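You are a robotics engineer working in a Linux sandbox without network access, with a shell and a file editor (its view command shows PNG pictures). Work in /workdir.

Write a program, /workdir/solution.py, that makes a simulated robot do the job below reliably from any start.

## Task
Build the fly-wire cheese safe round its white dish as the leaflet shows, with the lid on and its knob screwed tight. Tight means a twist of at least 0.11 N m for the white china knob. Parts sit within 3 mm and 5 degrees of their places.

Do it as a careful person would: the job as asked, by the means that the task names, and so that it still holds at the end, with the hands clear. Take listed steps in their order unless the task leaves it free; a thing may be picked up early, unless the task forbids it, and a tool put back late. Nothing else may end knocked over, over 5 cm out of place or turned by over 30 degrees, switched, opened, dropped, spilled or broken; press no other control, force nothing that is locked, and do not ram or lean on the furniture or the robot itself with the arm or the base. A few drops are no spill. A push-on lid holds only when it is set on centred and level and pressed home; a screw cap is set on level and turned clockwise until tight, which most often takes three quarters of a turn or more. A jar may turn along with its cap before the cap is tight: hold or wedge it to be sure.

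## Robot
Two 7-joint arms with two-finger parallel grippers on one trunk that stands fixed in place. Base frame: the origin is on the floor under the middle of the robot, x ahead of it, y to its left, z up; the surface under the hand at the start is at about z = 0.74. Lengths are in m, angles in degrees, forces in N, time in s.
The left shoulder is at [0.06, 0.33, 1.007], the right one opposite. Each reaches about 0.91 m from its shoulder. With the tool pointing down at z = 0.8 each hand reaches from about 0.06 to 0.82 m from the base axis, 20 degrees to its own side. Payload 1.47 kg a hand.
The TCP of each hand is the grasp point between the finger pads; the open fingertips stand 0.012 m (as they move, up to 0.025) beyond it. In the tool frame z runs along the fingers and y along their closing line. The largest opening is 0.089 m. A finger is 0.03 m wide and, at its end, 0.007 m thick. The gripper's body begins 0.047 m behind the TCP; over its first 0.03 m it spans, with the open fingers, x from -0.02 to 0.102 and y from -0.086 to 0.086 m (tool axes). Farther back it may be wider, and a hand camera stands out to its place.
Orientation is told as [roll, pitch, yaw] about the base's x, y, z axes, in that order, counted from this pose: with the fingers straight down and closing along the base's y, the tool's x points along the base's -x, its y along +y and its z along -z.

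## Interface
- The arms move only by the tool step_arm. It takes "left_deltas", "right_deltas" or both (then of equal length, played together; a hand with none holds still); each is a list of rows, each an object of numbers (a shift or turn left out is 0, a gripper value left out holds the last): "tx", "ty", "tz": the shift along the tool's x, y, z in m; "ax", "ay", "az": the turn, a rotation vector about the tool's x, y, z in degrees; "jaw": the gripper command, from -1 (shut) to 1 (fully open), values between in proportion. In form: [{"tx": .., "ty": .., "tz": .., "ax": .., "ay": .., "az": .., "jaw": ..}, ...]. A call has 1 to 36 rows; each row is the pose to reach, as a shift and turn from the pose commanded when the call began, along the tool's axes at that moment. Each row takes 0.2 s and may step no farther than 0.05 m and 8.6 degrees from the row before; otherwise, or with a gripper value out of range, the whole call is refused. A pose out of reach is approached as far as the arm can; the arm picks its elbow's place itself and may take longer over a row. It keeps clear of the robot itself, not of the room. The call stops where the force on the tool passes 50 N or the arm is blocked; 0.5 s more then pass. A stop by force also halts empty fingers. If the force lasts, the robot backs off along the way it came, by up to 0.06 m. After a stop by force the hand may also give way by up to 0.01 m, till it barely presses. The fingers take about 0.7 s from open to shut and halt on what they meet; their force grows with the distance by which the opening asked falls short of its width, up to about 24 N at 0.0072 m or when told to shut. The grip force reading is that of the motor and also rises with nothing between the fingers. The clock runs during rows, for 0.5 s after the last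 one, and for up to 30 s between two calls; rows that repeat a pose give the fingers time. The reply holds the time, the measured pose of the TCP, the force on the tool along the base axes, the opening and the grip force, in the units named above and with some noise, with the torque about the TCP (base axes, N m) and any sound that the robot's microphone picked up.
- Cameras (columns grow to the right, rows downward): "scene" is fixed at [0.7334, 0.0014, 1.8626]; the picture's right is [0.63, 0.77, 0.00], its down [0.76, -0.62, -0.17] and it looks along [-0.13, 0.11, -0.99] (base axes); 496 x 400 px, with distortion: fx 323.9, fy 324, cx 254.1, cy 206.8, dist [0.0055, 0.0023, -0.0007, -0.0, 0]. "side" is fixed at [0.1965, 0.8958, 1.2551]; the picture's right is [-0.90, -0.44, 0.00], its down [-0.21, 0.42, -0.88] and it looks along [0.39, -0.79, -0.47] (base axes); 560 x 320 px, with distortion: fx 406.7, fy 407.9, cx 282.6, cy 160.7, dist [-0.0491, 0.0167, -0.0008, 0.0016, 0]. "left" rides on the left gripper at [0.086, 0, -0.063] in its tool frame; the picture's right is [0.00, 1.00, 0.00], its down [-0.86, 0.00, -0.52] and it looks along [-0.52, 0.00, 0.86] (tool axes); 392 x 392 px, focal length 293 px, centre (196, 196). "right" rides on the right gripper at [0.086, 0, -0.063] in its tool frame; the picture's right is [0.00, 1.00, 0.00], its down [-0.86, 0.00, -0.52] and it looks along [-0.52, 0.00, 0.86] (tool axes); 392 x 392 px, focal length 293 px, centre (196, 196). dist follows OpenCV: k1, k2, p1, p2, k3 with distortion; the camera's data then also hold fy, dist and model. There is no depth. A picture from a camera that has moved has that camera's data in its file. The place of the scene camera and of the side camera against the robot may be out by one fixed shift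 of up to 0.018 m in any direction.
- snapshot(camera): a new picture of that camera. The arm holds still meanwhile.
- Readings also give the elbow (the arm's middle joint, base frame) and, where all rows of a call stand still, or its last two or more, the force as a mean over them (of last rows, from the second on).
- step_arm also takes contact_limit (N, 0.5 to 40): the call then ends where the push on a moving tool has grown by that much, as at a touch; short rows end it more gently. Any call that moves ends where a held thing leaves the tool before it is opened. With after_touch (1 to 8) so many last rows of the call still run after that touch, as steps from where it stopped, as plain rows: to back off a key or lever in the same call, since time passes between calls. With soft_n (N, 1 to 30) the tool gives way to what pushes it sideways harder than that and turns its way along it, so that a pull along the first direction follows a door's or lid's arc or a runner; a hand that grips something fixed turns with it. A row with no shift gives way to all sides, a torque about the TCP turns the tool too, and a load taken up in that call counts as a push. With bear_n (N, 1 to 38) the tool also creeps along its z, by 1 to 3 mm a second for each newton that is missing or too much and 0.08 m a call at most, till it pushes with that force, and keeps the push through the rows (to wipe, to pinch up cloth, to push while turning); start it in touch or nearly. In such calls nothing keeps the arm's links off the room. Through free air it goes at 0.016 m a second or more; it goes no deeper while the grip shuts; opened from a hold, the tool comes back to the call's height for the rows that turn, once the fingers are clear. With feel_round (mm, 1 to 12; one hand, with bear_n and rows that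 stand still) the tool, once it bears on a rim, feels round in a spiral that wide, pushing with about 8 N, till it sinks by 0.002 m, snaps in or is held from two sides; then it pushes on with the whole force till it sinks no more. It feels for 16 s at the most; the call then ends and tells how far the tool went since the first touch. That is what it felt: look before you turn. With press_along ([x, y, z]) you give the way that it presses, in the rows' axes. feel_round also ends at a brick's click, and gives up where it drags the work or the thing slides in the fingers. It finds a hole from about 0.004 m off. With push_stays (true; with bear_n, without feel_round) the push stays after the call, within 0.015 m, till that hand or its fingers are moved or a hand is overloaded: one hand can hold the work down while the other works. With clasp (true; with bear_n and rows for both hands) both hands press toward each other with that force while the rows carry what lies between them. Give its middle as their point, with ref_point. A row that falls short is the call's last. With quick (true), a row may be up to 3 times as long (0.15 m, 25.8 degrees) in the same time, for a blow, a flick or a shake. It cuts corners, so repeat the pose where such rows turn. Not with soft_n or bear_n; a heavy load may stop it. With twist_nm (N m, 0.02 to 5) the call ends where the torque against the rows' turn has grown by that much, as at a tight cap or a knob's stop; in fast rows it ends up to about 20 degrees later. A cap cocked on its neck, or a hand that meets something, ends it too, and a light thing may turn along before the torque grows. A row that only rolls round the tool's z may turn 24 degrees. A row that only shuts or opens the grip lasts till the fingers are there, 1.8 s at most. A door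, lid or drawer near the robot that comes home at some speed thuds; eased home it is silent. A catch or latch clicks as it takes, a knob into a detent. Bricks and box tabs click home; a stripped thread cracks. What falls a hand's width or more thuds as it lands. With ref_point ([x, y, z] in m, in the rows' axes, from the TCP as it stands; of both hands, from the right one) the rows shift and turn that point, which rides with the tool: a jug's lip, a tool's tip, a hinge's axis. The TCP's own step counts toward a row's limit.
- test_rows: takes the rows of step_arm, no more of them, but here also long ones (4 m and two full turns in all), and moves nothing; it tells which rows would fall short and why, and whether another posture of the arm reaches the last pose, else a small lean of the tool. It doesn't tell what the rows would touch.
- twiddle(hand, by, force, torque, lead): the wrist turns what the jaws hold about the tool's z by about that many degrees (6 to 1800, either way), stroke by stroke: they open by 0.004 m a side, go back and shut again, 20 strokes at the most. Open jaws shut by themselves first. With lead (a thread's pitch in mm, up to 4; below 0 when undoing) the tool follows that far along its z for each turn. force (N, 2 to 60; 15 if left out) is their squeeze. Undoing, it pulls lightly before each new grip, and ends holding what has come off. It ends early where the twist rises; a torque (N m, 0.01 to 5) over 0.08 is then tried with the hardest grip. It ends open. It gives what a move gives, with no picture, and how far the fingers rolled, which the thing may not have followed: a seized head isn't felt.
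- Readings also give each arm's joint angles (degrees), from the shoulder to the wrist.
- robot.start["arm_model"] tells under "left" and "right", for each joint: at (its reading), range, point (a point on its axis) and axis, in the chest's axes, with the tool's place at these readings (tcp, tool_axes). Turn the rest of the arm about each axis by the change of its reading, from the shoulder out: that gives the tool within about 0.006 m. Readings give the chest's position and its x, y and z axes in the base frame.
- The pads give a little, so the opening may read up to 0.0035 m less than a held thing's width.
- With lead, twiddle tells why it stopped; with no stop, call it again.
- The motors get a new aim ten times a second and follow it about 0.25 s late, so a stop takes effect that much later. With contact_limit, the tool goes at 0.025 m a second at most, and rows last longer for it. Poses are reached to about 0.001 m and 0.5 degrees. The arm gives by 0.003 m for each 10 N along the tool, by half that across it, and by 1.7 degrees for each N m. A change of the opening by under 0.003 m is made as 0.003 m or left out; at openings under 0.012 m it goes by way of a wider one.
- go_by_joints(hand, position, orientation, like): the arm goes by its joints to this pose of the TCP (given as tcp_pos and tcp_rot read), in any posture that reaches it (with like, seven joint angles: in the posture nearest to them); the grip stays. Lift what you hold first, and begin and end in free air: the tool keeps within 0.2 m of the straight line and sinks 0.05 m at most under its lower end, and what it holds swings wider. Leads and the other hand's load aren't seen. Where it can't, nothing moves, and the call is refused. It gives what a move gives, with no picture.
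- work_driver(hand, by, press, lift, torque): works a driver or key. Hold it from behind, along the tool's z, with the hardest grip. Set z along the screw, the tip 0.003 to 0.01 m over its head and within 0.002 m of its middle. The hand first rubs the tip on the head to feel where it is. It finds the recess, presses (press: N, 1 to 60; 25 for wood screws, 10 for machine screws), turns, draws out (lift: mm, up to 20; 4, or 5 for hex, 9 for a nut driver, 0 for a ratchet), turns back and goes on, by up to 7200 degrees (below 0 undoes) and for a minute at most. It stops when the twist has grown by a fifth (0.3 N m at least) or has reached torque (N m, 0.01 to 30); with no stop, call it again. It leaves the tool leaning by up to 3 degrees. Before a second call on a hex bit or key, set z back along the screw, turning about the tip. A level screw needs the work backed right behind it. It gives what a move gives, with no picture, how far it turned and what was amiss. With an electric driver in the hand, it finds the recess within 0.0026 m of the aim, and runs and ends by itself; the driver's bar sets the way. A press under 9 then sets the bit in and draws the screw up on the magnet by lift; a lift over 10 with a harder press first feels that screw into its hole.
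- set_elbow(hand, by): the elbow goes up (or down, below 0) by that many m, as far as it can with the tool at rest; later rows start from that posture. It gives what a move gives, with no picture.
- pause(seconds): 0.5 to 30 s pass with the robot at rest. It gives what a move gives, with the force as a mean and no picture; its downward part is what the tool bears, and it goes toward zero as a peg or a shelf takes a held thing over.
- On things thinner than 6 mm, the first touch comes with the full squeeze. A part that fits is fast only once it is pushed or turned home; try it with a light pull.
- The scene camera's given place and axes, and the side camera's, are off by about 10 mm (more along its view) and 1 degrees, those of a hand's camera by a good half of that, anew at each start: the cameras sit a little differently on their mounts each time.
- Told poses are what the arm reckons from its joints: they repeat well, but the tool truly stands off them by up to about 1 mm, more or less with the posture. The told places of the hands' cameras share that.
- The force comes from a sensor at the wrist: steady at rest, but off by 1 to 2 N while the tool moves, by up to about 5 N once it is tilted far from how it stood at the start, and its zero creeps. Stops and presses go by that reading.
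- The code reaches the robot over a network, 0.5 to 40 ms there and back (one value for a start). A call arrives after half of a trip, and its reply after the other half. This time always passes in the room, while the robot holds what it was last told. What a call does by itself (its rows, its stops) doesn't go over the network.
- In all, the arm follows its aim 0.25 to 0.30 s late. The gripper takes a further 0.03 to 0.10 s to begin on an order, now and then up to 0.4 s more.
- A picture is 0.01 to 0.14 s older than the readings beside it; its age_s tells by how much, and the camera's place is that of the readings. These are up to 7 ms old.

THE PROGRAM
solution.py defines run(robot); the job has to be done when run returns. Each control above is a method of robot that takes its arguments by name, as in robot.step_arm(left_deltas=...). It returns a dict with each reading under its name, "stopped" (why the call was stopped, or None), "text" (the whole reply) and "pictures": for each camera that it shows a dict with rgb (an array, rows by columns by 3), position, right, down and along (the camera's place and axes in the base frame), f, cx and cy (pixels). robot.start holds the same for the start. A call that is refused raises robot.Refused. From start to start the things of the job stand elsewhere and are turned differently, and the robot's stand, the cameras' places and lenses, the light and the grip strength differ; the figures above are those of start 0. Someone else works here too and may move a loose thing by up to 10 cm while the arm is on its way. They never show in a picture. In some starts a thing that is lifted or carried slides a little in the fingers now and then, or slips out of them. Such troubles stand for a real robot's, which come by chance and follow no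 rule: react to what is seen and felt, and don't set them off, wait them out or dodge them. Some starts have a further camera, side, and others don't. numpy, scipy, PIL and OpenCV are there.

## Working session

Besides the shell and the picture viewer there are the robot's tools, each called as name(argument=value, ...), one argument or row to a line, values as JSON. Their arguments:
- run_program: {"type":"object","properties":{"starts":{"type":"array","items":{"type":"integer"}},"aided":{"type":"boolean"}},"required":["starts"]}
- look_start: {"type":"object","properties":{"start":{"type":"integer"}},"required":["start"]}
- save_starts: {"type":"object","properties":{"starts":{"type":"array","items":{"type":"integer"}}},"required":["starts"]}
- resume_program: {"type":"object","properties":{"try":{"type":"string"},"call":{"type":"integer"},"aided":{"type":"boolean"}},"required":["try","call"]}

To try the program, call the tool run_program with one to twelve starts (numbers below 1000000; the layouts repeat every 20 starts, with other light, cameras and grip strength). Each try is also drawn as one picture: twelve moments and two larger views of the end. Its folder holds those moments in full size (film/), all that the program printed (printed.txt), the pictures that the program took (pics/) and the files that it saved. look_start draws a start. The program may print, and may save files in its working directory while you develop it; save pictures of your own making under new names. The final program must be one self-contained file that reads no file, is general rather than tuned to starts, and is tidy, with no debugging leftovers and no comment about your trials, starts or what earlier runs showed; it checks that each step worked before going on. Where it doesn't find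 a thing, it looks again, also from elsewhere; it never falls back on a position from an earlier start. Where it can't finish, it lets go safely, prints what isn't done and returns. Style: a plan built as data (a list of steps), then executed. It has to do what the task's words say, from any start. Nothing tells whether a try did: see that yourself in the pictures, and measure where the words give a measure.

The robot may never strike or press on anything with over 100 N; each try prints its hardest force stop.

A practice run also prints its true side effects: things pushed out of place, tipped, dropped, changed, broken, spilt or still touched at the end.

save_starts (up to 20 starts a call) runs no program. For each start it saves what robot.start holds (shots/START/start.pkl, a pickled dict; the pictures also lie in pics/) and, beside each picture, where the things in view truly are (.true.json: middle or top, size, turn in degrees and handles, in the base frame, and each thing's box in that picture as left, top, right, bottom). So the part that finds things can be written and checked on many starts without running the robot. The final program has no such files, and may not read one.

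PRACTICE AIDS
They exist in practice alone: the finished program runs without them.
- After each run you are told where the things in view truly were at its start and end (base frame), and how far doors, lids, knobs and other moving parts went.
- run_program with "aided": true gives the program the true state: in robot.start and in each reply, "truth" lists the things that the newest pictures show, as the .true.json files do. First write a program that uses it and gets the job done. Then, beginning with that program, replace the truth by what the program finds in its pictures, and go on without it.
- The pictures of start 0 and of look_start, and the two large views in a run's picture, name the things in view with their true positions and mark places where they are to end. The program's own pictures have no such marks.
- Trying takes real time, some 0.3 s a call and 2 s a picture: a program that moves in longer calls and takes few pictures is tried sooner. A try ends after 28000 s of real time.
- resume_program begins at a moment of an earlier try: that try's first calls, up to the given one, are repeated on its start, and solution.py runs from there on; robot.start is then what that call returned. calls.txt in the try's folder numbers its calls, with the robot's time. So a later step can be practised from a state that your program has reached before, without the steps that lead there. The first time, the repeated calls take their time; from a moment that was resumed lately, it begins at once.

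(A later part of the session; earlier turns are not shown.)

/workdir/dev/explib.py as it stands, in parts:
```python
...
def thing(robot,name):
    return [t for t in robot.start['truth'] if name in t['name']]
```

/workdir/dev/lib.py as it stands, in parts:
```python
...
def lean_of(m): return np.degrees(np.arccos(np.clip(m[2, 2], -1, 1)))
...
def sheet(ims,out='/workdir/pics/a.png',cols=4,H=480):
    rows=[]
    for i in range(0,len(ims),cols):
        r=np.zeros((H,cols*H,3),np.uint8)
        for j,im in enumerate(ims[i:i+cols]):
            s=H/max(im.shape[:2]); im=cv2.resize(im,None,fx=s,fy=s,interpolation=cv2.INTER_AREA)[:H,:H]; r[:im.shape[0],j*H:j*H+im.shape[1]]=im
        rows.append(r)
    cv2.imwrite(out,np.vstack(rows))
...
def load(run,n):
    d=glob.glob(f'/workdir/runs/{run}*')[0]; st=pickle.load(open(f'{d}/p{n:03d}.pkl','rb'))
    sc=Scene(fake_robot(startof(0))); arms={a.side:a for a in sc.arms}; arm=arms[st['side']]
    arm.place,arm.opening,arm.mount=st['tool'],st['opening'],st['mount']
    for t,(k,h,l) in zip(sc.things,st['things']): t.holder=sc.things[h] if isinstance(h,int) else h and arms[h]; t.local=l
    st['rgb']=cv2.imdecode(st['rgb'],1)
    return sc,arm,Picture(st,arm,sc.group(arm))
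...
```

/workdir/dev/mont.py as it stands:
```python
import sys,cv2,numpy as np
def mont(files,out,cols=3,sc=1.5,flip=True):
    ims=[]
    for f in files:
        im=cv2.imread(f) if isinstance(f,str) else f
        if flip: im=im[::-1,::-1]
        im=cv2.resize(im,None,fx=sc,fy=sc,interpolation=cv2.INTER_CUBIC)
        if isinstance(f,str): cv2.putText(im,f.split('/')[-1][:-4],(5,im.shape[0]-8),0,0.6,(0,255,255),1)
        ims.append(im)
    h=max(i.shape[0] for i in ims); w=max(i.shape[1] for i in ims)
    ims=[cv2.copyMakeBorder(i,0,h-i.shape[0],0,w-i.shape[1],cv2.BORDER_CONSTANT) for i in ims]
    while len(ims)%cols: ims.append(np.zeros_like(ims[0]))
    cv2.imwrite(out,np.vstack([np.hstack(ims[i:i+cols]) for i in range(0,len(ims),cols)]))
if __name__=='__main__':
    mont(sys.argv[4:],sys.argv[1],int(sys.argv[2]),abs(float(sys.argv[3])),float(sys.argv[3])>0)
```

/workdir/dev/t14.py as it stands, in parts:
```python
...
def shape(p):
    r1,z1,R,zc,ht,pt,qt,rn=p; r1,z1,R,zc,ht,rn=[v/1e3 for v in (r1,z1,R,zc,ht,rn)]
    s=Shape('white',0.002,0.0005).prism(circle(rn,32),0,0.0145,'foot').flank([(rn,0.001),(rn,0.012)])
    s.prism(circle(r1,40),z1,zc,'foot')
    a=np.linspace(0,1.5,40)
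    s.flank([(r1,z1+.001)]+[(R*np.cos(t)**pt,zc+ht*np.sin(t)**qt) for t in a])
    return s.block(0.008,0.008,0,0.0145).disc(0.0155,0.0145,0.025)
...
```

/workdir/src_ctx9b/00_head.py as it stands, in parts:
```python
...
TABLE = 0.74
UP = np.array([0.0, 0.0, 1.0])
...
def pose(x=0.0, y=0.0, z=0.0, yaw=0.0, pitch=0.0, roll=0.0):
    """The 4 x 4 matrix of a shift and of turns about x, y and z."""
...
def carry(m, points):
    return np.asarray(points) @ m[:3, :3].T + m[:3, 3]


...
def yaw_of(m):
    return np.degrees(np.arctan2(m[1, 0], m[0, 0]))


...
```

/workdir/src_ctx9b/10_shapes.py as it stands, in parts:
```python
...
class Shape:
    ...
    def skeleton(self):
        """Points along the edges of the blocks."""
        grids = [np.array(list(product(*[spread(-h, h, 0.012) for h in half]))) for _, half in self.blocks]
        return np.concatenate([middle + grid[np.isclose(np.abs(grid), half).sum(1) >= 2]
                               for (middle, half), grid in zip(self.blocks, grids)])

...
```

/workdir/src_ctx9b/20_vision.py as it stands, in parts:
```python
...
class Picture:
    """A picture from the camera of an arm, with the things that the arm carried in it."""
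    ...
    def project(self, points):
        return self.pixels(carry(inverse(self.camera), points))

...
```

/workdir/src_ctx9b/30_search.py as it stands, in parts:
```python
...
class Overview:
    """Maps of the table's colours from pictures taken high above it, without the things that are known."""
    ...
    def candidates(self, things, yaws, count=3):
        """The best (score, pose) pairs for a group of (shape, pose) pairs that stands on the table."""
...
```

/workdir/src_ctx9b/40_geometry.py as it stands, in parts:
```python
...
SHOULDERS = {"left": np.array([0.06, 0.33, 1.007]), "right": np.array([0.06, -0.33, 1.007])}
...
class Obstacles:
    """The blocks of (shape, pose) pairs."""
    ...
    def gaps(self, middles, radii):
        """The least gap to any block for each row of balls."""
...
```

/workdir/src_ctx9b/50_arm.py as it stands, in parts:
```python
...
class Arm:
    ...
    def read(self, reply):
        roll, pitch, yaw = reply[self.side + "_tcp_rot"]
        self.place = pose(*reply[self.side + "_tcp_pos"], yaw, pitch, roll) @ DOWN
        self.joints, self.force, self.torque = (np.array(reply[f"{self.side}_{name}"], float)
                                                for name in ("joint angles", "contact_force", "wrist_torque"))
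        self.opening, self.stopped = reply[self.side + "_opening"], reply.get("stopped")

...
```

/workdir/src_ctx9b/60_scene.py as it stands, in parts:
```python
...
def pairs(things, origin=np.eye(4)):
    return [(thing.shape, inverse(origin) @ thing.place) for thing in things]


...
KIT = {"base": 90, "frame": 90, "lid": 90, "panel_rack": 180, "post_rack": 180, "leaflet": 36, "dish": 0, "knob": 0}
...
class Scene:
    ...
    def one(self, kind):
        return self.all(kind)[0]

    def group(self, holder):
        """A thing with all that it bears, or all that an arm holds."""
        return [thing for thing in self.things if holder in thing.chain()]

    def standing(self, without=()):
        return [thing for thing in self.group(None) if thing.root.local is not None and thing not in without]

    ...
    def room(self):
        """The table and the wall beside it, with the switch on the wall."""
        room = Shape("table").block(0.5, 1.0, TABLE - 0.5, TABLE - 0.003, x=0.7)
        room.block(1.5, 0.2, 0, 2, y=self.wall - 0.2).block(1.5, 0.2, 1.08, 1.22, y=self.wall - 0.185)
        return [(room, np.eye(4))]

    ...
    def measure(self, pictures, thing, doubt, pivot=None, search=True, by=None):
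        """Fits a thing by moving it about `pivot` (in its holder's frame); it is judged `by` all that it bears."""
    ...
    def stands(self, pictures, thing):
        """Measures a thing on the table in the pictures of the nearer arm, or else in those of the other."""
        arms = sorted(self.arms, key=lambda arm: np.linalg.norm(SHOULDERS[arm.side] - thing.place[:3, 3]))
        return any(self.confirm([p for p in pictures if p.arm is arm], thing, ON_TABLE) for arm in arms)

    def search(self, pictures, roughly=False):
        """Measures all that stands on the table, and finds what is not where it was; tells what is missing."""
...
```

```bash
cd /workdir; cat src/10_shapes.py; for r in 029 030 031 032 033 034 035 036 037; do d=$(ls -d runs/${r}_*); echo "== $d"; grep -v '^$' $d/printed.txt | cut -c1-150 | head -12; done
```

```text
# --------------------------------------------------------------------------------------- shapes

def rectangle(hx, hy, x=0.0, y=0.0):
    return [(x + hx, y + hy), (x - hx, y + hy), (x - hx, y - hy), (x + hx, y - hy)]


def circle(radius, sides, x=0.0, y=0.0):
    radius /= np.cos(np.pi / sides)
    return [(x + radius * np.cos(a), y + radius * np.sin(a)) for a in np.arange(sides) * 2 * np.pi / sides]


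class Shape:
    """What a camera sees of a thing (edges and round flanks) and the blocks that it fills."""

    def __init__(self, colour, spacing=0.004, rounding=0.0004, hollow=False, smooth=False):
        self.colour, self.spacing, self.rounding, self.hollow, self.smooth = colour, spacing, rounding, hollow, smooth
        self.edges = np.zeros((0, 4, 3))
        self.flanks = np.zeros((0, 4))
        self.blocks = np.zeros((0, 2, 3))

    def edge(self, a, b, face, other):
        """An edge between two faces, each given as its normal times its width."""
        a, b = np.array(a, float), np.array(b, float)
        length = np.linalg.norm(b - a)
        count = max(1, int(round((length - 0.002) / self.spacing)))
        rows = [[a + (b - a) * (0.5 + ((i + 0.5) / count - 0.5) * (1 - 0.002 / length)), unit(b - a), face, other]
                for i in range(count)]
        self.edges = np.concatenate([self.edges, rows])
        return self

    def mark(self, a, b, face):
        """A line that shows wherever one face does."""
        return self.edge(a, b, face, face)

    def prism(self, outline, low, high, parts="top", brim=0.02):
        """Edges of an upright prism; a clockwise outline makes a hole."""
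        corners = np.c_[outline, np.zeros(len(outline))]
        sides = np.roll(corners, -1, 0) - corners
        normals = unit(np.cross(sides, UP))
        for i, (corner, side, normal) in enumerate(zip(corners, sides, normals)):
            if "top" in parts:
                self.edge(corner + high * UP, corner + side + high * UP, brim * UP, normal * (high - low))
            if "foot" in parts:
                self.edge(corner + low * UP, corner + side + low * UP, -brim * UP, normal * (high - low))
            if "sides" in parts and np.cross(sides[i - 1], side)[2] > 0:
                self.edge(corner + low * UP, corner + high * UP, normal * np.linalg.norm(side),
                          normals[i - 1] * np.linalg.norm(sides[i - 1]))
        return self

    def flank(self, profile):
        """A surface of revolution from (radius, height) points, foot first."""
        rows = []
        for (r0, z0), (r1, z1) in zip(profile, profile[1:]):
            count = max(1, int(np.hypot(r1 - r0, z1 - z0) / 0.0015))
            rows += [[r0 + (r1 - r0) * t, z0 + (z1 - z0) * t, *unit(np.array([z1 - z0, r0 - r1]))]
                     for t in (np.arange(count) + 0.5) / count]
        self.flanks = np.concatenate([self.flanks, rows])
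        return self

    def block(self, hx, hy, low, high, x=0.0, y=0.0):
        self.blocks = np.concatenate([self.blocks, [[[x, y, (low + high) / 2], [hx, hy, (high - low) / 2]]]])
        return self

    def disc(self, radius, low, high):
        for angle in np.radians([20, 45, 70]):
            self.block(radius * np.cos(angle), radius * np.sin(angle), low, high)
        return self

    def corners(self, place):
        """The corners of each block."""
        return carry(place, self.blocks[:, :1] + self.blocks[:, 1:] * np.array(list(product((-1, 1), repeat=3))))

    def skeleton(self):
        """Points along the edges of the blocks."""
        grids = [np.array(list(product(*[spread(-h, h, 0.012) for h in half]))) for _, half in self.blocks]
        return np.concatenate([middle + grid[np.isclose(np.abs(grid), half).sum(1) >= 2]
                               for (middle, half), grid in zip(self.blocks, grids)])

    def outline(self, eye, focal):
        """Points and directions of the lines that show to an eye given in the shape's frame."""
        point, along, face, other = self.edges.transpose(1, 0, 2)
        view = unit(eye - point)
        slant = np.linalg.norm(np.cross(along, view), axis=1)
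        scale = focal / np.linalg.norm(eye - point, axis=1) / np.maximum(slant, 0.05)
        widths = np.array([(face * view).sum(1), (other * view).sum(1)]) * scale
        shown = (widths > 2.5).any(0) & ~((widths > 0.5) & (widths < 2.5)).any(0) & (slant > 0.15)
        if self.smooth:
            shown = (widths.prod(0) < 0) & (slant > 0.15)
        corner = (unit(face) + unit(other)) / (1 + (unit(face) * unit(other)).sum(1, keepdims=True))
        across = unit(np.cross(along, view))
        across *= np.sign((across * corner).sum(1, keepdims=True))
        bulge = np.where((widths > 0).all(0)[:, None], unit(corner), across)
        points, ways = [(point + self.rounding * (bulge - corner))[shown]], [along[shown]]
        radius, height, out, up = self.flanks.T
        cosine = (radius - up * (eye[2] - height) / np.maximum(out, 1e-6)) / max(np.hypot(*eye[:2]), 1e-6)
        for sign in (-1, 1):
            angle = np.arctan2(eye[1], eye[0]) + sign * np.arccos(np.clip(cosine, -1, 1))
            point = np.c_[radius * np.cos(angle), radius * np.sin(angle), height]
            normal = np.c_[out * np.cos(angle), out * np.sin(angle), up]
            points.append(point[np.abs(cosine) < 1])
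            ways.append(unit(np.cross(normal, eye - point))[np.abs(cosine) < 1])
        return np.concatenate(points), np.concatenate(ways)


BASE_TOP, RECESS_DEPTH, RECESS_RADIUS, PITCH = 0.022, 0.006, 0.0305, 0.072
POST_LENGTH, TENON, PEG = 0.105, 0.016, 0.01
PANEL_HALF, PANEL_HEIGHT, BEVEL = 0.0665, 0.1045, 0.00135
FRAME_TOP, PLUG, PLATE_TOP, BOSS_TOP, STUD_TOP = 0.014, 0.007, 0.015, 0.027, 0.039
DISH_RADIUS, DISH_TOP = 0.0472, 0.0282
CORNERS = [(-PITCH, -PITCH), (PITCH, -PITCH), (PITCH, PITCH), (-PITCH, PITCH)]
RACK_ENTRY = 0.016
SLOTS = {"post": [pose(x, 0, 0.022) for x in (-0.081, -0.027, 0.027, 0.081)],
         "panel": [pose(0, y, 0.006) for y in (-0.069, -0.023, 0.023, 0.069)]}


def make_shapes():
    base = Shape("oak").prism(rectangle(0.09, 0.09), 0, BASE_TOP).block(0.09, 0.09, 0, BASE_TOP)
    base.prism(circle(RECESS_RADIUS, 32)[::-1], BASE_TOP - RECESS_DEPTH, BASE_TOP)
    frame = Shape("oak").prism(rectangle(0.085, 0.085), 0, FRAME_TOP).prism(rectangle(0.06, 0.06)[::-1], 0, FRAME_TOP)
    for x, y in CORNERS:
        base.spacing = 0.002
        base.prism(rectangle(0.0062, 0.0062, x, y)[::-1], 0, BASE_TOP)
        frame.prism(circle(0.0038, 8, x, y)[::-1], 0, FRAME_TOP)
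    for side in (-0.0725, 0.0725):
        frame.block(0.085, 0.0125, 0, FRAME_TOP, y=side).block(0.0125, 0.085, 0, FRAME_TOP, x=side)

    half, groove, floor = 0.01, 0.0036, 0.005
    section = [(-half, -half), (half, -half), (half, -groove), (floor, -groove), (floor, groove), (half, groove),
               (half, half), (groove, half), (groove, floor), (-groove, floor), (-groove, half), (-half, half)]
    post = Shape("oak", 0.0015, 0.0002).prism(section, 0, POST_LENGTH, "top foot")
    post.prism(rectangle(0.0058, 0.0058), -TENON, 0, "foot")
    post.spacing = 0.006
    post.prism(section, 0, POST_LENGTH, "sides").block(half, half, 0, POST_LENGTH)
    post.flank([(0.0035, POST_LENGTH + 0.001), (0.0035, POST_LENGTH + 0.007), (0.002, POST_LENGTH + PEG)])
    post.block(0.003, 0.003, POST_LENGTH, POST_LENGTH + PEG).block(0.0058, 0.0058, -TENON, 0)

    thick = 0.003
    panel = Shape("green", 0.004, 0.0008).block(PANEL_HALF, thick, 0, PANEL_HEIGHT)
    for y in (-thick, thick):
        for z, up in ((0, -1), (PANEL_HEIGHT, 1)):
            panel.edge((-PANEL_HALF, y, z), (PANEL_HALF, y, z), 2 * thick * up * UP, (0, 30 * y, 0))
    panel.prism(rectangle(PANEL_HALF, thick), 0, PANEL_HEIGHT, "sides")
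    for sign in (-1, 1):
        panel.spacing = 0.0005
        for x in (PANEL_HALF - BEVEL, 0.05475, 0.0534):
            panel.mark((sign * x, -thick, PANEL_HEIGHT), (sign * x, thick, PANEL_HEIGHT), (-sign * 0.025, 0, 0.1))
        x, z = sign * PANEL_HALF, PANEL_HEIGHT - BEVEL
        panel.spacing = 0.00015
        panel.mark((x, -thick, z), (x, thick, z), (sign * 0.1, 0, -0.25))
        panel.mark((x, -thick, BEVEL), (x, thick, BEVEL), (sign * 0.1, 0, 0))

    lid = Shape("green", 0.004, 0.0015, smooth=True).prism(rectangle(0.075, 0.075), PLUG, PLATE_TOP, "top foot")
    lid.flank([(0.012, PLATE_TOP + 0.001), (0.012, BOSS_TOP - 0.001)])
    lid.flank([(0.003, BOSS_TOP + 0.001), (0.003, STUD_TOP - 0.002)])
    lid.block(0.075, 0.075, PLUG, PLATE_TOP).block(0.059, 0.059, 0, PLUG)
    lid.block(0.009, 0.009, PLATE_TOP, BOSS_TOP).block(0.002, 0.002, BOSS_TOP, STUD_TOP)

    dish = Shape("white", rounding=0, hollow=True).prism(circle(DISH_RADIUS, 48), 0.008, DISH_TOP)
    dish.prism(circle(0.0253, 24), -0.02, 0.0064)
    dish.block(0.021, 0.021, 0, 0.008).disc(DISH_RADIUS - 0.001, 0.008, DISH_TOP)

    knob = Shape("white", 0.002, 0.0005).prism(circle(0.0109, 32), 0, 0.0145, "foot")
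    knob.prism(circle(0.016, 40), 0.0157, 0.0214, "foot").flank([(0.0109, 0.001), (0.0109, 0.012)])
    dome = [(0.0163 * np.cos(a) ** 0.68, 0.0214 + 0.008 * np.sin(a) ** 0.92) for a in np.linspace(0, 1.5, 40)]
    knob.flank([(0.016, 0.0167)] + dome).block(0.008, 0.008, 0, 0.0145).disc(0.0155, 0.0145, 0.025)

    post_rack = Shape("brown", 0.005).prism(rectangle(0.1, 0.03), 0, 0.022).block(0.1, 0.03, 0, 0.022)
    panel_rack = Shape("brown", 0.005).prism(rectangle(0.08, 0.085), 0, 0.02).block(0.08, 0.085, 0, 0.02)
    leaflet = Shape("paper")
    for height in np.arange(0.01, 0.27, 0.02):
        leaflet.block(0.0075, 0.21, height - 0.01, height + 0.01, x=0.7 * height)
    safe = Shape("green").block(0.082, 0.082, 0, BASE_TOP + POST_LENGTH + FRAME_TOP)
    return dict(base=base, frame=frame, post=post, panel=panel, lid=lid, dish=dish, knob=knob, safe=safe,
                post_rack=post_rack, panel_rack=panel_rack, leaflet=leaflet)


SHAPES = make_shapes()
WIDEST = 0.0887


def fingertip(opening):
    """How far the fingertips stand beyond the TCP."""
    return np.interp(opening, [0, 0.012, 0.025, 0.04, 0.06, 0.075, WIDEST],
                     [0.0245, 0.0253, 0.0253, 0.0242, 0.0213, 0.0174, 0.0123])


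def finger_shape(opening):
    """The two fingers, in the tool's frame."""
    shape, tip, half = Shape("black", 0.0015, 0), fingertip(opening), opening / 2
    for sign in (-1, 1):
        inner, outer, inward = sign * half, sign * (half + 0.0069), (0, -sign * 0.03, 0)
        shape.edge((-0.014, inner, tip - 0.036), (-0.014, inner, tip - 0.005), inward, (-0.03, 0, 0))
        shape.edge((-0.01, inner, tip - 0.002), (0.01, inner, tip - 0.002), inward, 0.03 * UP)
        shape.edge((0.0165, outer, tip - 0.016), (0.0165, outer, tip - 0.004), (0.03, 0, 0), (0, sign * 0.03, 0))
        shape.block(0.0168, 0.0042, tip - 0.046, tip + 0.002, y=sign * (half + 0.0034))
        shape.block(0.012, 0.004, tip - 0.05, tip - 0.004, y=sign * (half + 0.01))
        shape.block(0.02, 0.014, tip - 0.065, tip - 0.042, y=sign * (half + 0.016))
    return shape
== runs/029_start101
DROPPED post at share 0.67, foot [0.637, 0.084, 0.158]
DROPPED post at share 0.39, foot [0.555, 0.155, 0.185]
DROPPED post at share 0.43, foot [0.584, 0.095, 0.173]
DROPPED panel at share 0.76, foot [0.65, 0.006, 0.154]
DROPPED panel at share 0.41, foot [0.642, 0.059, 0.107]
== runs/030_start106
DROPPED post at share 0.08, foot [0.503, 0.179, 0.07]
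DROPPED post at share 0.27, foot [0.536, 0.105, 0.074]
DROPPED post at share 0.72, foot [0.642, 0.035, 0.1]
DROPPED panel at share 0.74, foot [0.641, -0.022, 0.14]
DROPPED panel at share 0.06, foot [0.64, 0.126, 0.058]
== runs/031_start116
DROPPED post at share 0.82, foot [0.669, 0.019, 0.105]
DROPPED post at share 0.27, foot [0.58, 0.119, 0.18]
DROPPED post at share 0.84, foot [0.676, 0.015, 0.063]
DROPPED panel at share 0.30, foot [0.659, 0.052, 0.102]
DROPPED panel at share 0.31, foot [0.676, 0.055, 0.101]
== runs/032_start104
DROPPED post at share 0.22, foot [0.384, 0.159, 0.182]
DROPPED post at share 0.17, foot [0.304, 0.095, 0.18]
other the post_rack is not where it was
== runs/033_start101
DROPPED dish at share 0.83, foot [0.586, -0.042, 0.135]
put the dish into the recess: the dish has slipped out of the fingers
put the dish into the recess: no free spot was found for the dish
put the dish into the recess: no free spot was found for the dish
put the dish into the recess: no free spot was found for the dish
Not done: put the dish into the recess; stand post 1 in the base; stand post 2 in the base; stand post 3 in the base; stand post 4 in the base; see th
== runs/034_start102
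DROPPED dish at share 0.52, foot [0.546, 0.147, 0.169]
put the dish into the recess: the dish has slipped out of the fingers
put the dish into the recess: no free spot was found for the dish
put the dish into the recess: no free spot was found for the dish
put the dish into the recess: no free spot was found for the dish
Not done: put the dish into the recess; stand post 1 in the base; stand post 2 in the base; stand post 3 in the base; stand post 4 in the base; see th
== runs/035_start116
DROPPED dish at share 0.34, foot [0.657, 0.242, 0.164]
put the dish into the recess: the dish has slipped out of the fingers
DROPPED frame at share 0.72, foot [0.609, -0.163, 0.186]
set the top frame on the pegs: the frame has slipped out of the fingers
set the top frame on the pegs: the frame is not where it was
set the top frame on the pegs: the frame is not where it was
set the top frame on the pegs: the frame is not where it was
Not done: set the top frame on the pegs; put the lid on; set the knob on its stud; screw the knob tight; take the hands clear
== runs/036_start104
DROPPED dish at share 0.73, foot [0.441, -0.142, 0.162]
put the dish into the recess: the dish has slipped out of the fingers
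put the dish into the recess: no free spot was found for the dish
put the dish into the recess: no free spot was found for the dish
put the dish into the recess: no free spot was found for the dish
Not done: put the dish into the recess; stand post 1 in the base; stand post 2 in the base; stand post 3 in the base; stand post 4 in the base; see th
== runs/037_start113
DROPPED dish at share 0.20, foot [0.63, 0.344, 0.167]
put the dish into the recess: the dish has slipped out of the fingers
DROPPED frame at share 0.26, foot [0.535, -0.315, 0.179]
set the top frame on the pegs: the frame has slipped out of the fingers
DROPPED lid at share 0.55, foot [0.677, -0.155, 0.205]
put the lid on: the lid has slipped out of the fingers
DROPPED knob at share 0.62, foot [0.647, -0.149, 0.205]
set the knob on its stud: the knob has slipped out of the fingers
set the knob on its stud: no free spot was found for the knob
set the knob on its stud: no free spot was found for the knob
set the knob on its stud: no free spot was found for the knob
Not done: set the knob on its stud; screw the knob tight; take the hands clear
```

```bash
cd /workdir/dev; cat > fall.py <<'EOF'
from lib import *
import os,re
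def cases(runs=('033','034','035','036','037')):
    out=[]
    for r in runs:
        d=glob.glob(f'/workdir/runs/{r}*')[0]
        lines=open(d+'/log.txt').read().split('\n'); last=0
        for i,l in enumerate(lines):
            if 'DROPPED' in l:
                ns=[int(m.group(1)) for m in (re.search(r' p(\d+) ',x) for x in lines[:i]) if m]
                n=max(ns)+1
                while pickle.load(open(f'{d}/p{n:03d}.pkl','rb'))['tool'][2,3]<1.1: n+=1
                out.append((r,l.split()[-1],n))
    return out
def survey_set(run,n,count=6):
    sc,arm,pic=load(run,n); pics=[]
    d=glob.glob(f'/workdir/runs/{run}*')[0]; arms={a.side:a for a in sc.arms}
    for k in range(n,n+count):
        st=pickle.load(open(f'{d}/p{k:03d}.pkl','rb')); a=arms[st['side']]
        if st['tool'][2,3]<1.1: break
        a.place,a.opening,a.mount=st['tool'],st['opening'],st['mount']; st['rgb']=cv2.imdecode(st['rgb'],1)
        pics.append(Picture(st,a,[]))
    return sc,pics
if __name__=='__main__':
    for r,k,n in cases():
        sc,pics=survey_set(r,n); print(r,k,n,len(pics),sc.one(k).holder, sc.one(k).local[:3,3])
EOF
python3 fall.py; ls ../runs/033_start101 | head -30; grep -n "truly\|true" ../runs/033_start101/*.txt | head -3
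```

```text
033 dish 11 6 None [ 0.5863 -0.0416  0.74  ]
034 dish 9 6 None [0.5457 0.1473 0.74  ]
035 dish 11 6 None [0.6567 0.2417 0.74  ]
035 frame 70 6 None [ 0.6087 -0.1628  0.74  ]
036 dish 9 6 None [ 0.4411 -0.1417  0.74  ]
037 dish 13 6 None [0.6308 0.3444 0.74  ]
037 frame 70 6 None [ 0.5351 -0.3153  0.74  ]
037 lid 83 6 None [ 0.6766 -0.1551  0.74  ]
037 knob 96 6 None [ 0.6468 -0.149   0.74  ]
calls.txt
film
film.png
log.txt
p001.pkl
p002.pkl
p003.pkl
p004.pkl
p005.pkl
p006.pkl
p007.pkl
p008.pkl
p009.pkl
p010.pkl
p011.pkl
p012.pkl
p013.pkl
p014.pkl
p015.pkl
p016.pkl
p017.pkl
p018.pkl
p019.pkl
p020.pkl
p021.pkl
p022.pkl
p023.pkl
p024.pkl
p025.pkl
p026.pkl
```

```bash
cd /workdir/dev; cat > fall2.py <<'EOF'
from fall import *
FALLEN=np.array([0.004,0.004,0.008,3,4,4])
def p6(m): return np.r_[(m[:3, 3]-TABLE*UP) * 1e3, yaw_of(m), lean_of(m)].round(1)
for r,k,n in cases():
    if len(sys.argv)>1 and k not in sys.argv[1:]: continue
    sc,pics=survey_set(r,n); thing=sc.one(k); t0=time.time()
    for root in [t for t in sc.things if t.holder is None and t is not thing and t.kind!='leaflet']:
        keep=thing.local; thing.local=None
        if not sc.stands(pics,root): print('  lost',root.kind)
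        thing.local=keep
    ov=Overview(pics); around=Obstacles(pairs(sc.standing([thing]))+sc.room())
    gap=lambda place: around.gaps(carry(place,thing.shape.skeleton())[None],0.0)[0]
    half=KIT[k]/2; yaws=np.arange(-half,half+1,6)
    S=[]
    for level in np.arange(0,0.16,0.02):
        st=pose(z=level)
        S+=[(s,spot@st) for s,spot in ov.candidates([(thing.shape,st)],yaws)]
    print(r,k,'t',round(time.time()-t0,1))
    S=[(s,p) for s,p in S if abs(gap(p))<0.02]
    for s,p in sorted(S,key=lambda o:-o[0])[:6]:
        thing.local=p; arm=min(sc.arms,key=lambda a:np.linalg.norm(SHOULDERS[a.side]-p[:3,3]))
        P=[q for q in pics if q.arm is arm]
        f=sc.measure(P,thing,FALLEN); a=f.support
        f=sc.measure(P,thing,FALLEN/2)
        print(f'   {s:.2f}',p6(p),f'{gap(p)*1e3:.0f} -> {a:.2f} {f.support:.2f}/{f.count}',p6(thing.local),f'gap {gap(thing.local)*1e3:.1f}')
    print('  t',round(time.time()-t0,1))
EOF
python3 fall2.py
```

```text
033 dish t 2.8
   0.38 [874. 216.  40.   0.   0.] -7 -> 0.26 0.36/60 [866.5 214.6  30.3  -0.1   8. ] gap -7.4
   0.38 [866. 220.  60.   0.   0.] -7 -> 0.32 0.28/77 [859.6 217.8  50.8   0.1   8.7] gap -6.6
   0.37 [862. 220.  80.   0.   0.] -7 -> 0.23 0.21/101 [858.1 215.3  75.   -0.    4.2] gap -5.1
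   0.36 [838. 232. 100.   0.   0.] 10 -> 0.27 0.27/105 [832.2 232.4  97.6  -0.    8.1] gap 14.5
   0.35 [890. 216.  20.   0.   0.] -7 -> 0.31 0.29/40 [892.  222.4  13.5  -0.    6.9] gap -4.9
   0.34 [874. 124.  20.   0.   0.] -7 -> 0.37 0.41/34 [876.  122.9  13.   -0.    1.6] gap -7.4
  t 3.4
034 dish t 2.4
   0.43 [934. 168.   0.   0.   0.] 3 -> 0.18 0.10/10 [934.5 166.4   2.2   0.    2.2] gap 4.1
   0.43 [898. 176.  60.   0.   0.] 17 -> 0.48 0.28/8 [898.9 174.2  63.9   0.    3.2] gap 14.8
   0.42 [886. 176.  80.   0.   0.] 0 -> 0.40 0.44/9 [885.7 177.2  78.8  -0.    0.9] gap -0.6
   0.39 [862. 184. 100.   0.   0.] -5 -> 0.38 0.37/51 [860.7 186.9  89.8   0.1   3.5] gap -3.6
   0.37 [850. 184. 120.   0.   0.] -6 -> 0.29 0.31/76 [851.1 187.5 116.2  -0.2   5.5] gap -6.8
   0.36 [814. 196.  20.   0.   0.] -7 -> 0.59 0.52/38 [803.  191.2   5.   -0.1   6.8] gap -6.7
  t 2.9
035 dish t 2.4
   0.54 [646. 264.   0.   0.   0.] -6 -> 0.87 0.88/177 [647.9 262.4   3.6   0.    6.4] gap -4.0
   0.54 [646. 264.  20.   0.   0.] 8 -> 0.88 0.88/180 [648.  262.4   3.5   0.    6.4] gap -4.1
   0.45 [642. 260.  40.   0.   0.] 4 -> 0.87 0.87/178 [647.9 262.4   3.6   0.    6.4] gap -3.9
   0.39 [638. 260.  60.   0.   0.] 5 -> 0.29 0.29/207 [637.  267.1  51.    0.    9.8] gap 12.6
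   0.36 [914.   0.  20.   0.   0.] -6 -> 0.46 0.46/46 [914.3   5.4  14.2  -0.    3.8] gap -6.6
   0.35 [930.  -8.   0.   0.   0.] -6 -> 0.58 0.54/21 [927.4  -4.7  -3.2   0.    4.4] gap -6.4
  t 3.2
035 frame t 2.8
   0.18 [ 578. -200.   20.  -27.    0.] -5 -> 0.47 0.47/625 [ 573.5 -199.4   17.2  -26.7    9.9] gap -6.6
   0.16 [ 582. -208.    0.  -33.    0.] -8 -> 0.33 0.36/633 [ 582.9 -204.1   16.2  -27.    11. ] gap -3.7
   0.15 [ 582. -204.   40.  -39.    0.] -2 -> 0.35 0.36/575 [ 580.9 -210.3   36.9  -39.     7.9] gap -1.9
   0.13 [ 578. -208.   60.  -39.    0.] -2 -> 0.34 0.35/574 [ 579.3 -210.6   44.2  -39.8    5.4] gap -2.2
   0.12 [ 574. -220.   80.  -33.    0.] -2 -> 0.29 0.31/678 [ 573.8 -223.5   72.1  -28.9   15.1] gap -3.5
   0.11 [586. -44.   0.  -9.   0.] -8 -> 0.96 0.96/110 [594.8 -44.4  -2.2  -2.4   1.6] gap -11.0
  t 4.4
036 dish t 2.7
   0.49 [ 458. -152.   20.    0.    0.] -2 -> 1.00 1.00/156 [ 457.6 -153.5   22.7    0.     1.3] gap 0.0
   0.45 [ 458. -156.    0.    0.    0.] -8 -> 1.00 1.00/156 [ 457.6 -153.6   22.7   -0.     1.2] gap 0.1
   0.43 [ 466. -152.   40.    0.    0.] 18 -> 1.00 1.00/156 [ 457.6 -153.5   22.7    0.     1.4] gap 0.0
   0.32 [694.  64.  40.   0.   0.] -7 -> 0.40 0.37/93 [694.9  67.5  38.5  -0.    2.7] gap -6.6
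   0.30 [ 730. -304.   80.    0.    0.] -7 -> 0.19 0.37/30 [ 730.5 -293.1   78.3   -0.     5.2] gap -5.9
   0.30 [706.  72.  20.   0.   0.] -7 -> 0.40 0.48/64 [697.8  61.4  16.2  -0.1   5.5] gap -4.8
  t 3.4
037 dish t 2.4
   0.54 [618. 376.   0.   0.   0.] 3 -> 0.86 0.86/142 [619.4 377.5  -0.8   0.    0.6] gap 1.9
   0.36 [914. -92.  20.   0.   0.] -4 -> 0.41 0.48/39 [920.2 -91.3  41.5   0.2   3.9] gap -7.5
   0.36 [926. -88.   0.   0.   0.] -7 -> 0.56 0.52/43 [930.1 -88.   13.    0.    3.1] gap -2.5
   0.32 [646. 364.   0.   0.   0.] 3 -> 0.25 0.26/151 [642.8 370.2   4.5  -0.    2.2] gap 6.6
   0.31 [ 890. -108.   40.    0.    0.] 8 -> 0.44 0.40/57 [ 898.  -113.6   57.9   -0.     4.7] gap 4.2
  t 3.0
037 frame t 3.0
   0.66 [ 546. -312.    0.    3.    0.] 3 -> 1.00 1.00/670 [ 544.5 -313.3    0.9    5.9    0.1] gap 3.6
   0.26 [ 498. -316.    0.    3.    0.] 3 -> 0.45 0.46/729 [ 507.2 -317.2    0.9    5.9    0.2] gap 3.6
   0.22 [ 590. -308.    0.    3.    0.] -1 -> 0.52 0.52/670 [ 579.8 -309.6    1.     5.9    0.2] gap -0.0
   0.15 [ 522. -244.  120.    3.    0.] 13 -> 0.39 0.38/758 [ 528.7 -247.3  102.5    0.5    9.7] gap 16.4
   0.14 [ 682. -288.   40.    3.    0.] 7 -> 0.28 0.27/602 [ 684.  -282.8   22.4    6.3    1.8] gap -2.2
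   0.13 [ 522. -248.  100.    3.    0.] 17 -> 0.36 0.35/644 [ 525.8 -248.5  101.     3.1    6. ] gap 15.9
  t 4.6
037 lid t 2.9
   0.79 [ 726. -208.    0.   -9.    0.] 3 -> 0.86 0.86/415 [ 727.6 -206.7   -1.6   -6.1    1.7] gap -0.9
   0.75 [ 722. -204.   20.   -9.    0.] 5 -> 0.86 0.86/415 [ 727.6 -206.6   -1.6   -6.1    1.7] gap -0.9
   0.63 [ 710. -204.   40.   -3.    0.] -6 -> 0.67 0.68/392 [ 712.3 -204.8   29.    -6.     4.1] gap -3.8
   0.58 [ 706. -204.   60.   -3.    0.] -6 -> 0.68 0.68/392 [ 712.2 -204.8   29.1   -6.     4.1] gap -3.8
   0.53 [ 758. -208.    0.   -3.    0.] 3 -> 0.37 0.37/428 [ 754.2 -209.3   -0.9   -5.8    3.5] gap -2.5
   0.53 [ 706. -204.   80.   -9.    0.] -6 -> 0.50 0.58/393 [ 709.4 -204.3   38.1   -6.1    0.9] gap -5.8
  t 4.4
037 knob t 2.2
   0.53 [942. 168.   0.   0.   0.] -5 -> 0.80 0.88/8 [944.3 166.9   7.5   0.    1. ] gap -7.3
   0.53 [938.  28.   0.   0.   0.] -6 -> 0.00 0.00/7 [937.6  27.4   0.    0.    0.3] gap -5.6
   0.52 [930. 172.  20.   0.   0.] -7 -> 0.41 0.52/36 [931.4 173.5  23.8   0.    3. ] gap -7.0
   0.51 [ 914. -220.   40.    0.    0.] 10 -> 0.66 0.66/44 [ 912.4 -217.6   39.8   -0.     2.1] gap 11.1
   0.51 [ 926. -220.   20.    0.    0.] -5 -> 0.64 0.62/45 [ 924.1 -216.1   23.1    0.     3.6] gap -3.0
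   0.49 [918. 176.  40.   0.   0.] 6 -> 0.40 0.55/35 [918.6 176.9  42.    0.    2.8] gap 5.3
  t 2.7
```

```bash
cd /workdir/dev; sed -i 's/ov=Overview(pics);/ov=Overview(pics,pairs(t for t in sc.standing([thing]) if t.shape.colour in (thing.shape.colour,"paper")));/; s/\[:6\]/[:4]/' fall2.py; python3 fall2.py
```

```text
033 dish t 2.6
   0.29 [618.  32.  20.   0.   0.] -2 -> 0.92 0.92/191 [614.9  27.3  20.9  -0.    1.2] gap -1.7
   0.26 [618.  32.   0.   0.   0.] -8 -> 0.92 0.92/191 [615.   27.3  20.9  -0.    1.2] gap -1.7
   0.25 [614.  36.  40.   0.   0.] 18 -> 0.92 0.92/191 [614.9  27.3  20.9   0.    1.2] gap -1.7
   0.20 [610.  52.  80.   0.   0.] 15 -> 0.48 0.50/186 [612.7  46.2  53.4   0.    4.6] gap 21.6
  t 3.1
034 dish t 2.3
   0.31 [546. 188. 100.   0.   0.] -3 -> 0.95 0.95/164 [547.3 188.6 103.9   0.    2.9] gap -2.8
   0.29 [562. 188.  80.   0.   0.] -3 -> 0.37 0.34/169 [571.4 189.8  85.4   0.    2.2] gap -2.9
   0.28 [550. 184. 120.   0.   0.] 9 -> 0.95 0.95/163 [547.3 188.6 103.9   0.    2.9] gap -2.8
   0.28 [566. 188.  60.   0.   0.] -3 -> 0.34 0.36/155 [574.3 185.9  54.2   0.    6.4] gap -2.8
  t 2.8
035 dish t 2.4
   0.54 [646. 264.   0.   0.   0.] -6 -> 0.87 0.88/177 [647.9 262.4   3.6   0.    6.4] gap -4.0
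   0.54 [646. 264.  20.   0.   0.] 8 -> 0.88 0.88/180 [648.  262.4   3.5   0.    6.4] gap -4.1
   0.45 [642. 260.  40.   0.   0.] 4 -> 0.87 0.87/178 [647.9 262.4   3.6   0.    6.4] gap -3.9
   0.39 [638. 260.  60.   0.   0.] 5 -> 0.29 0.29/207 [637.  267.1  51.    0.    9.8] gap 12.6
  t 3.0
035 frame t 2.7
   0.16 [ 582. -212.   20.  -39.    0.] -2 -> 0.36 0.35/591 [ 583.  -208.5   33.2  -39.9    5.1] gap -2.8
   0.15 [ 586. -212.    0.  -27.    0.] -8 -> 0.39 0.40/496 [ 595.2 -210.7  -12.9  -27.1    6.1] gap -20.3
   0.15 [ 582. -204.   40.  -39.    0.] -2 -> 0.35 0.36/575 [ 580.9 -210.3   36.9  -39.     7.9] gap -1.9
   0.12 [ 582. -204.   60.  -39.    0.] -2 -> 0.36 0.34/682 [ 584.  -204.3   49.2  -40.5    6.9] gap -1.5
  t 3.7
036 dish t 2.6
   0.49 [ 458. -152.   20.    0.    0.] -2 -> 1.00 1.00/156 [ 457.6 -153.5   22.7    0.     1.3] gap 0.0
   0.45 [ 458. -156.    0.    0.    0.] -8 -> 1.00 1.00/156 [ 457.6 -153.6   22.7   -0.     1.2] gap 0.1
   0.43 [ 466. -152.   40.    0.    0.] 18 -> 1.00 1.00/156 [ 457.6 -153.5   22.7    0.     1.4] gap 0.0
   0.27 [ 486. -164.   20.    0.    0.] -2 -> 0.34 0.36/109 [ 483.1 -160.     8.8    0.     7.2] gap -10.9
  t 3.2
037 dish t 2.3
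   0.54 [618. 376.   0.   0.   0.] 3 -> 0.86 0.86/142 [619.4 377.5  -0.8   0.    0.6] gap 1.9
   0.32 [646. 364.   0.   0.   0.] 3 -> 0.25 0.26/151 [642.8 370.2   4.5  -0.    2.2] gap 6.6
   0.21 [622. 344.   0.   0.   0.] 3 -> 0.31 0.31/157 [623.9 349.4  11.3   0.    2.8] gap 13.0
  t 2.7
037 frame t 2.8
   0.66 [ 546. -312.    0.    3.    0.] 3 -> 1.00 1.00/670 [ 544.5 -313.3    0.9    5.9    0.1] gap 3.6
   0.26 [ 498. -316.    0.    3.    0.] 3 -> 0.45 0.46/729 [ 507.2 -317.2    0.9    5.9    0.2] gap 3.6
   0.22 [ 590. -308.    0.    3.    0.] -1 -> 0.52 0.52/670 [ 579.8 -309.6    1.     5.9    0.2] gap -0.0
   0.17 [ 522. -236.  140.    3.    0.] 14 -> 0.27 0.26/641 [ 522.7 -232.3  140.    -0.8    4.4] gap 8.3
  t 3.9
037 lid t 2.7
   0.80 [ 726. -208.    0.   -9.    0.] 3 -> 0.86 0.86/415 [ 727.6 -206.7   -1.6   -6.1    1.7] gap -0.9
   0.76 [ 722. -204.   20.   -9.    0.] 5 -> 0.86 0.86/415 [ 727.6 -206.6   -1.6   -6.1    1.7] gap -0.9
   0.64 [ 710. -204.   40.   -3.    0.] -6 -> 0.67 0.68/392 [ 712.3 -204.8   29.    -6.     4.1] gap -3.8
   0.58 [ 706. -204.   60.   -3.    0.] -6 -> 0.68 0.68/392 [ 712.2 -204.8   29.1   -6.     4.1] gap -3.8
  t 3.7
037 knob t 2.2
   0.45 [ 658. -292.    0.    0.    0.] 3 -> 0.60 0.59/56 [ 655.5 -292.4   -5.    -0.     1.2] gap -2.3
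   0.10 [450. 116.   0.   0.   0.] 3 -> 0.44 0.43/46 [456.7 115.8  -0.1  -0.    2.2] gap 0.0
   0.09 [454. 120.  20.   0.   0.] 10 -> 0.40 0.38/56 [458.  118.    9.6  -0.    1.3] gap 1.8
   0.09 [454.  24.   0.   0.   0.] 3 -> 0.44 0.46/41 [455.7  22.3  -5.2   0.    1.3] gap -2.5
  t 2.5
```

```bash
cd /workdir/dev; grep -n -A14 "DROPPED frame" ../runs/035_start116/log.txt | cut -c1-120 | tail -12; grep -n "frame" ../runs/035_start116/log.txt | sed -n 1,200p | tail -22 | cut -c1-120; python3 - <<'EOF'
from fall import *
sc,pics=survey_set('035',70); sc2,p2=survey_set('037',96)
def crop(p,at,r=90):
    c=p.project(np.array([at]))[0].astype(int); im=cv2.copyMakeBorder(p.rgb[:,:,::-1].copy(),300,300,300,300,0)
    c=np.clip(c,-200,590)+300; return im[c[1]-r:c[1]+r,c[0]-r:c[0]+r]
sheet([crop(p,(0.58,-0.2,0.75),110) for p in pics[3:]]+[crop(p,(0.658,-0.297,0.754),30) for p in p2[3:]],cols=3,H=400)
EOF
```

```text
538-550    p73 base 0.72/2477 [-1.1  0.7 -0.2]
539-550    p73 base 0.72/2477 [-1.1  0.7 -0.2]
540-550    p73 frame 0.17/339 [ 1.2 -0.2  0.3]
541-550    p73 frame 0.17/339 [ 2.6 -0.6 -0.6]
542-550    p73 frame 0.38/413 [-20.8  17.2   0.5]
543-550    p70 frame 0.32/123 [-0.9 -0.   1.1]
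544-550    p70 frame 0.43/122 [-1.7  1.   4.9]
545-550    p70 frame 0.54/118 [14.2  3.3  6. ]
546-550    p73 lid 0.79/415 [-0.1 -0.4 -0.2]
547-550    p73 lid 0.77/415 [-0.1  0.1  0.1]
548-550    p73 lid 0.77/415 [-0.1  0.1  0.1]
549-550    p70 panel_rack 0.99/237 [ 0.3 -0.   0.2]
639:666    p92 frame 0.21/322 [ 1.  -0.1 -0. ]
640:666    p92 frame 0.26/295 [ 1.   9.5 -0.5]
641:666    p92 frame 0.26/283 [ 2.5 12.9  3.1]
642:666    p89 frame 0.25/113 [ 1.9  3.5 -1.8]
643:666    p89 frame 0.26/113 [ 2.2  3.5 -2. ]
644:666    p89 frame 0.27/115 [-0.4  1.7 -4. ]
655:666    p92 frame 0.56/634 [-0.4  0.7  2. ]
656:666    p92 frame 0.56/634 [-0.4  1.1  2.3]
657:666    p92 frame 0.54/633 [-0.4  1.3  2.4]
659:666 == set the top frame on the pegs
660:674    p95 frame 0.43/156 [ 1.1  0.1 -0.1]
661:674    p95 frame 0.44/156 [ 1.3  0.2 -0.1]
662:674    p95 frame 0.44/156 [ 1.3  0.2 -0.1]
663:674   take RAISED Trouble('the frame is not where it was')
667:707    p99 frame 0.54/632 [ 0.2 -0.  -0. ]
668:707    p99 frame 0.55/632 [ 0.2 -0.  -0. ]
669:707    p99 frame 0.53/632 [0.2 0.  0. ]
681:707 == set the top frame on the pegs
682:717    p102 frame 0.34/167 [ 0.9 -0.1 -0.4]
683:717    p102 frame 0.37/168 [-3.2  1.9  1. ]
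684:717    p102 frame 0.34/166 [ 1.3 -0.1 -0.4]
685:717   take RAISED Trouble('the frame is not where it was')
```

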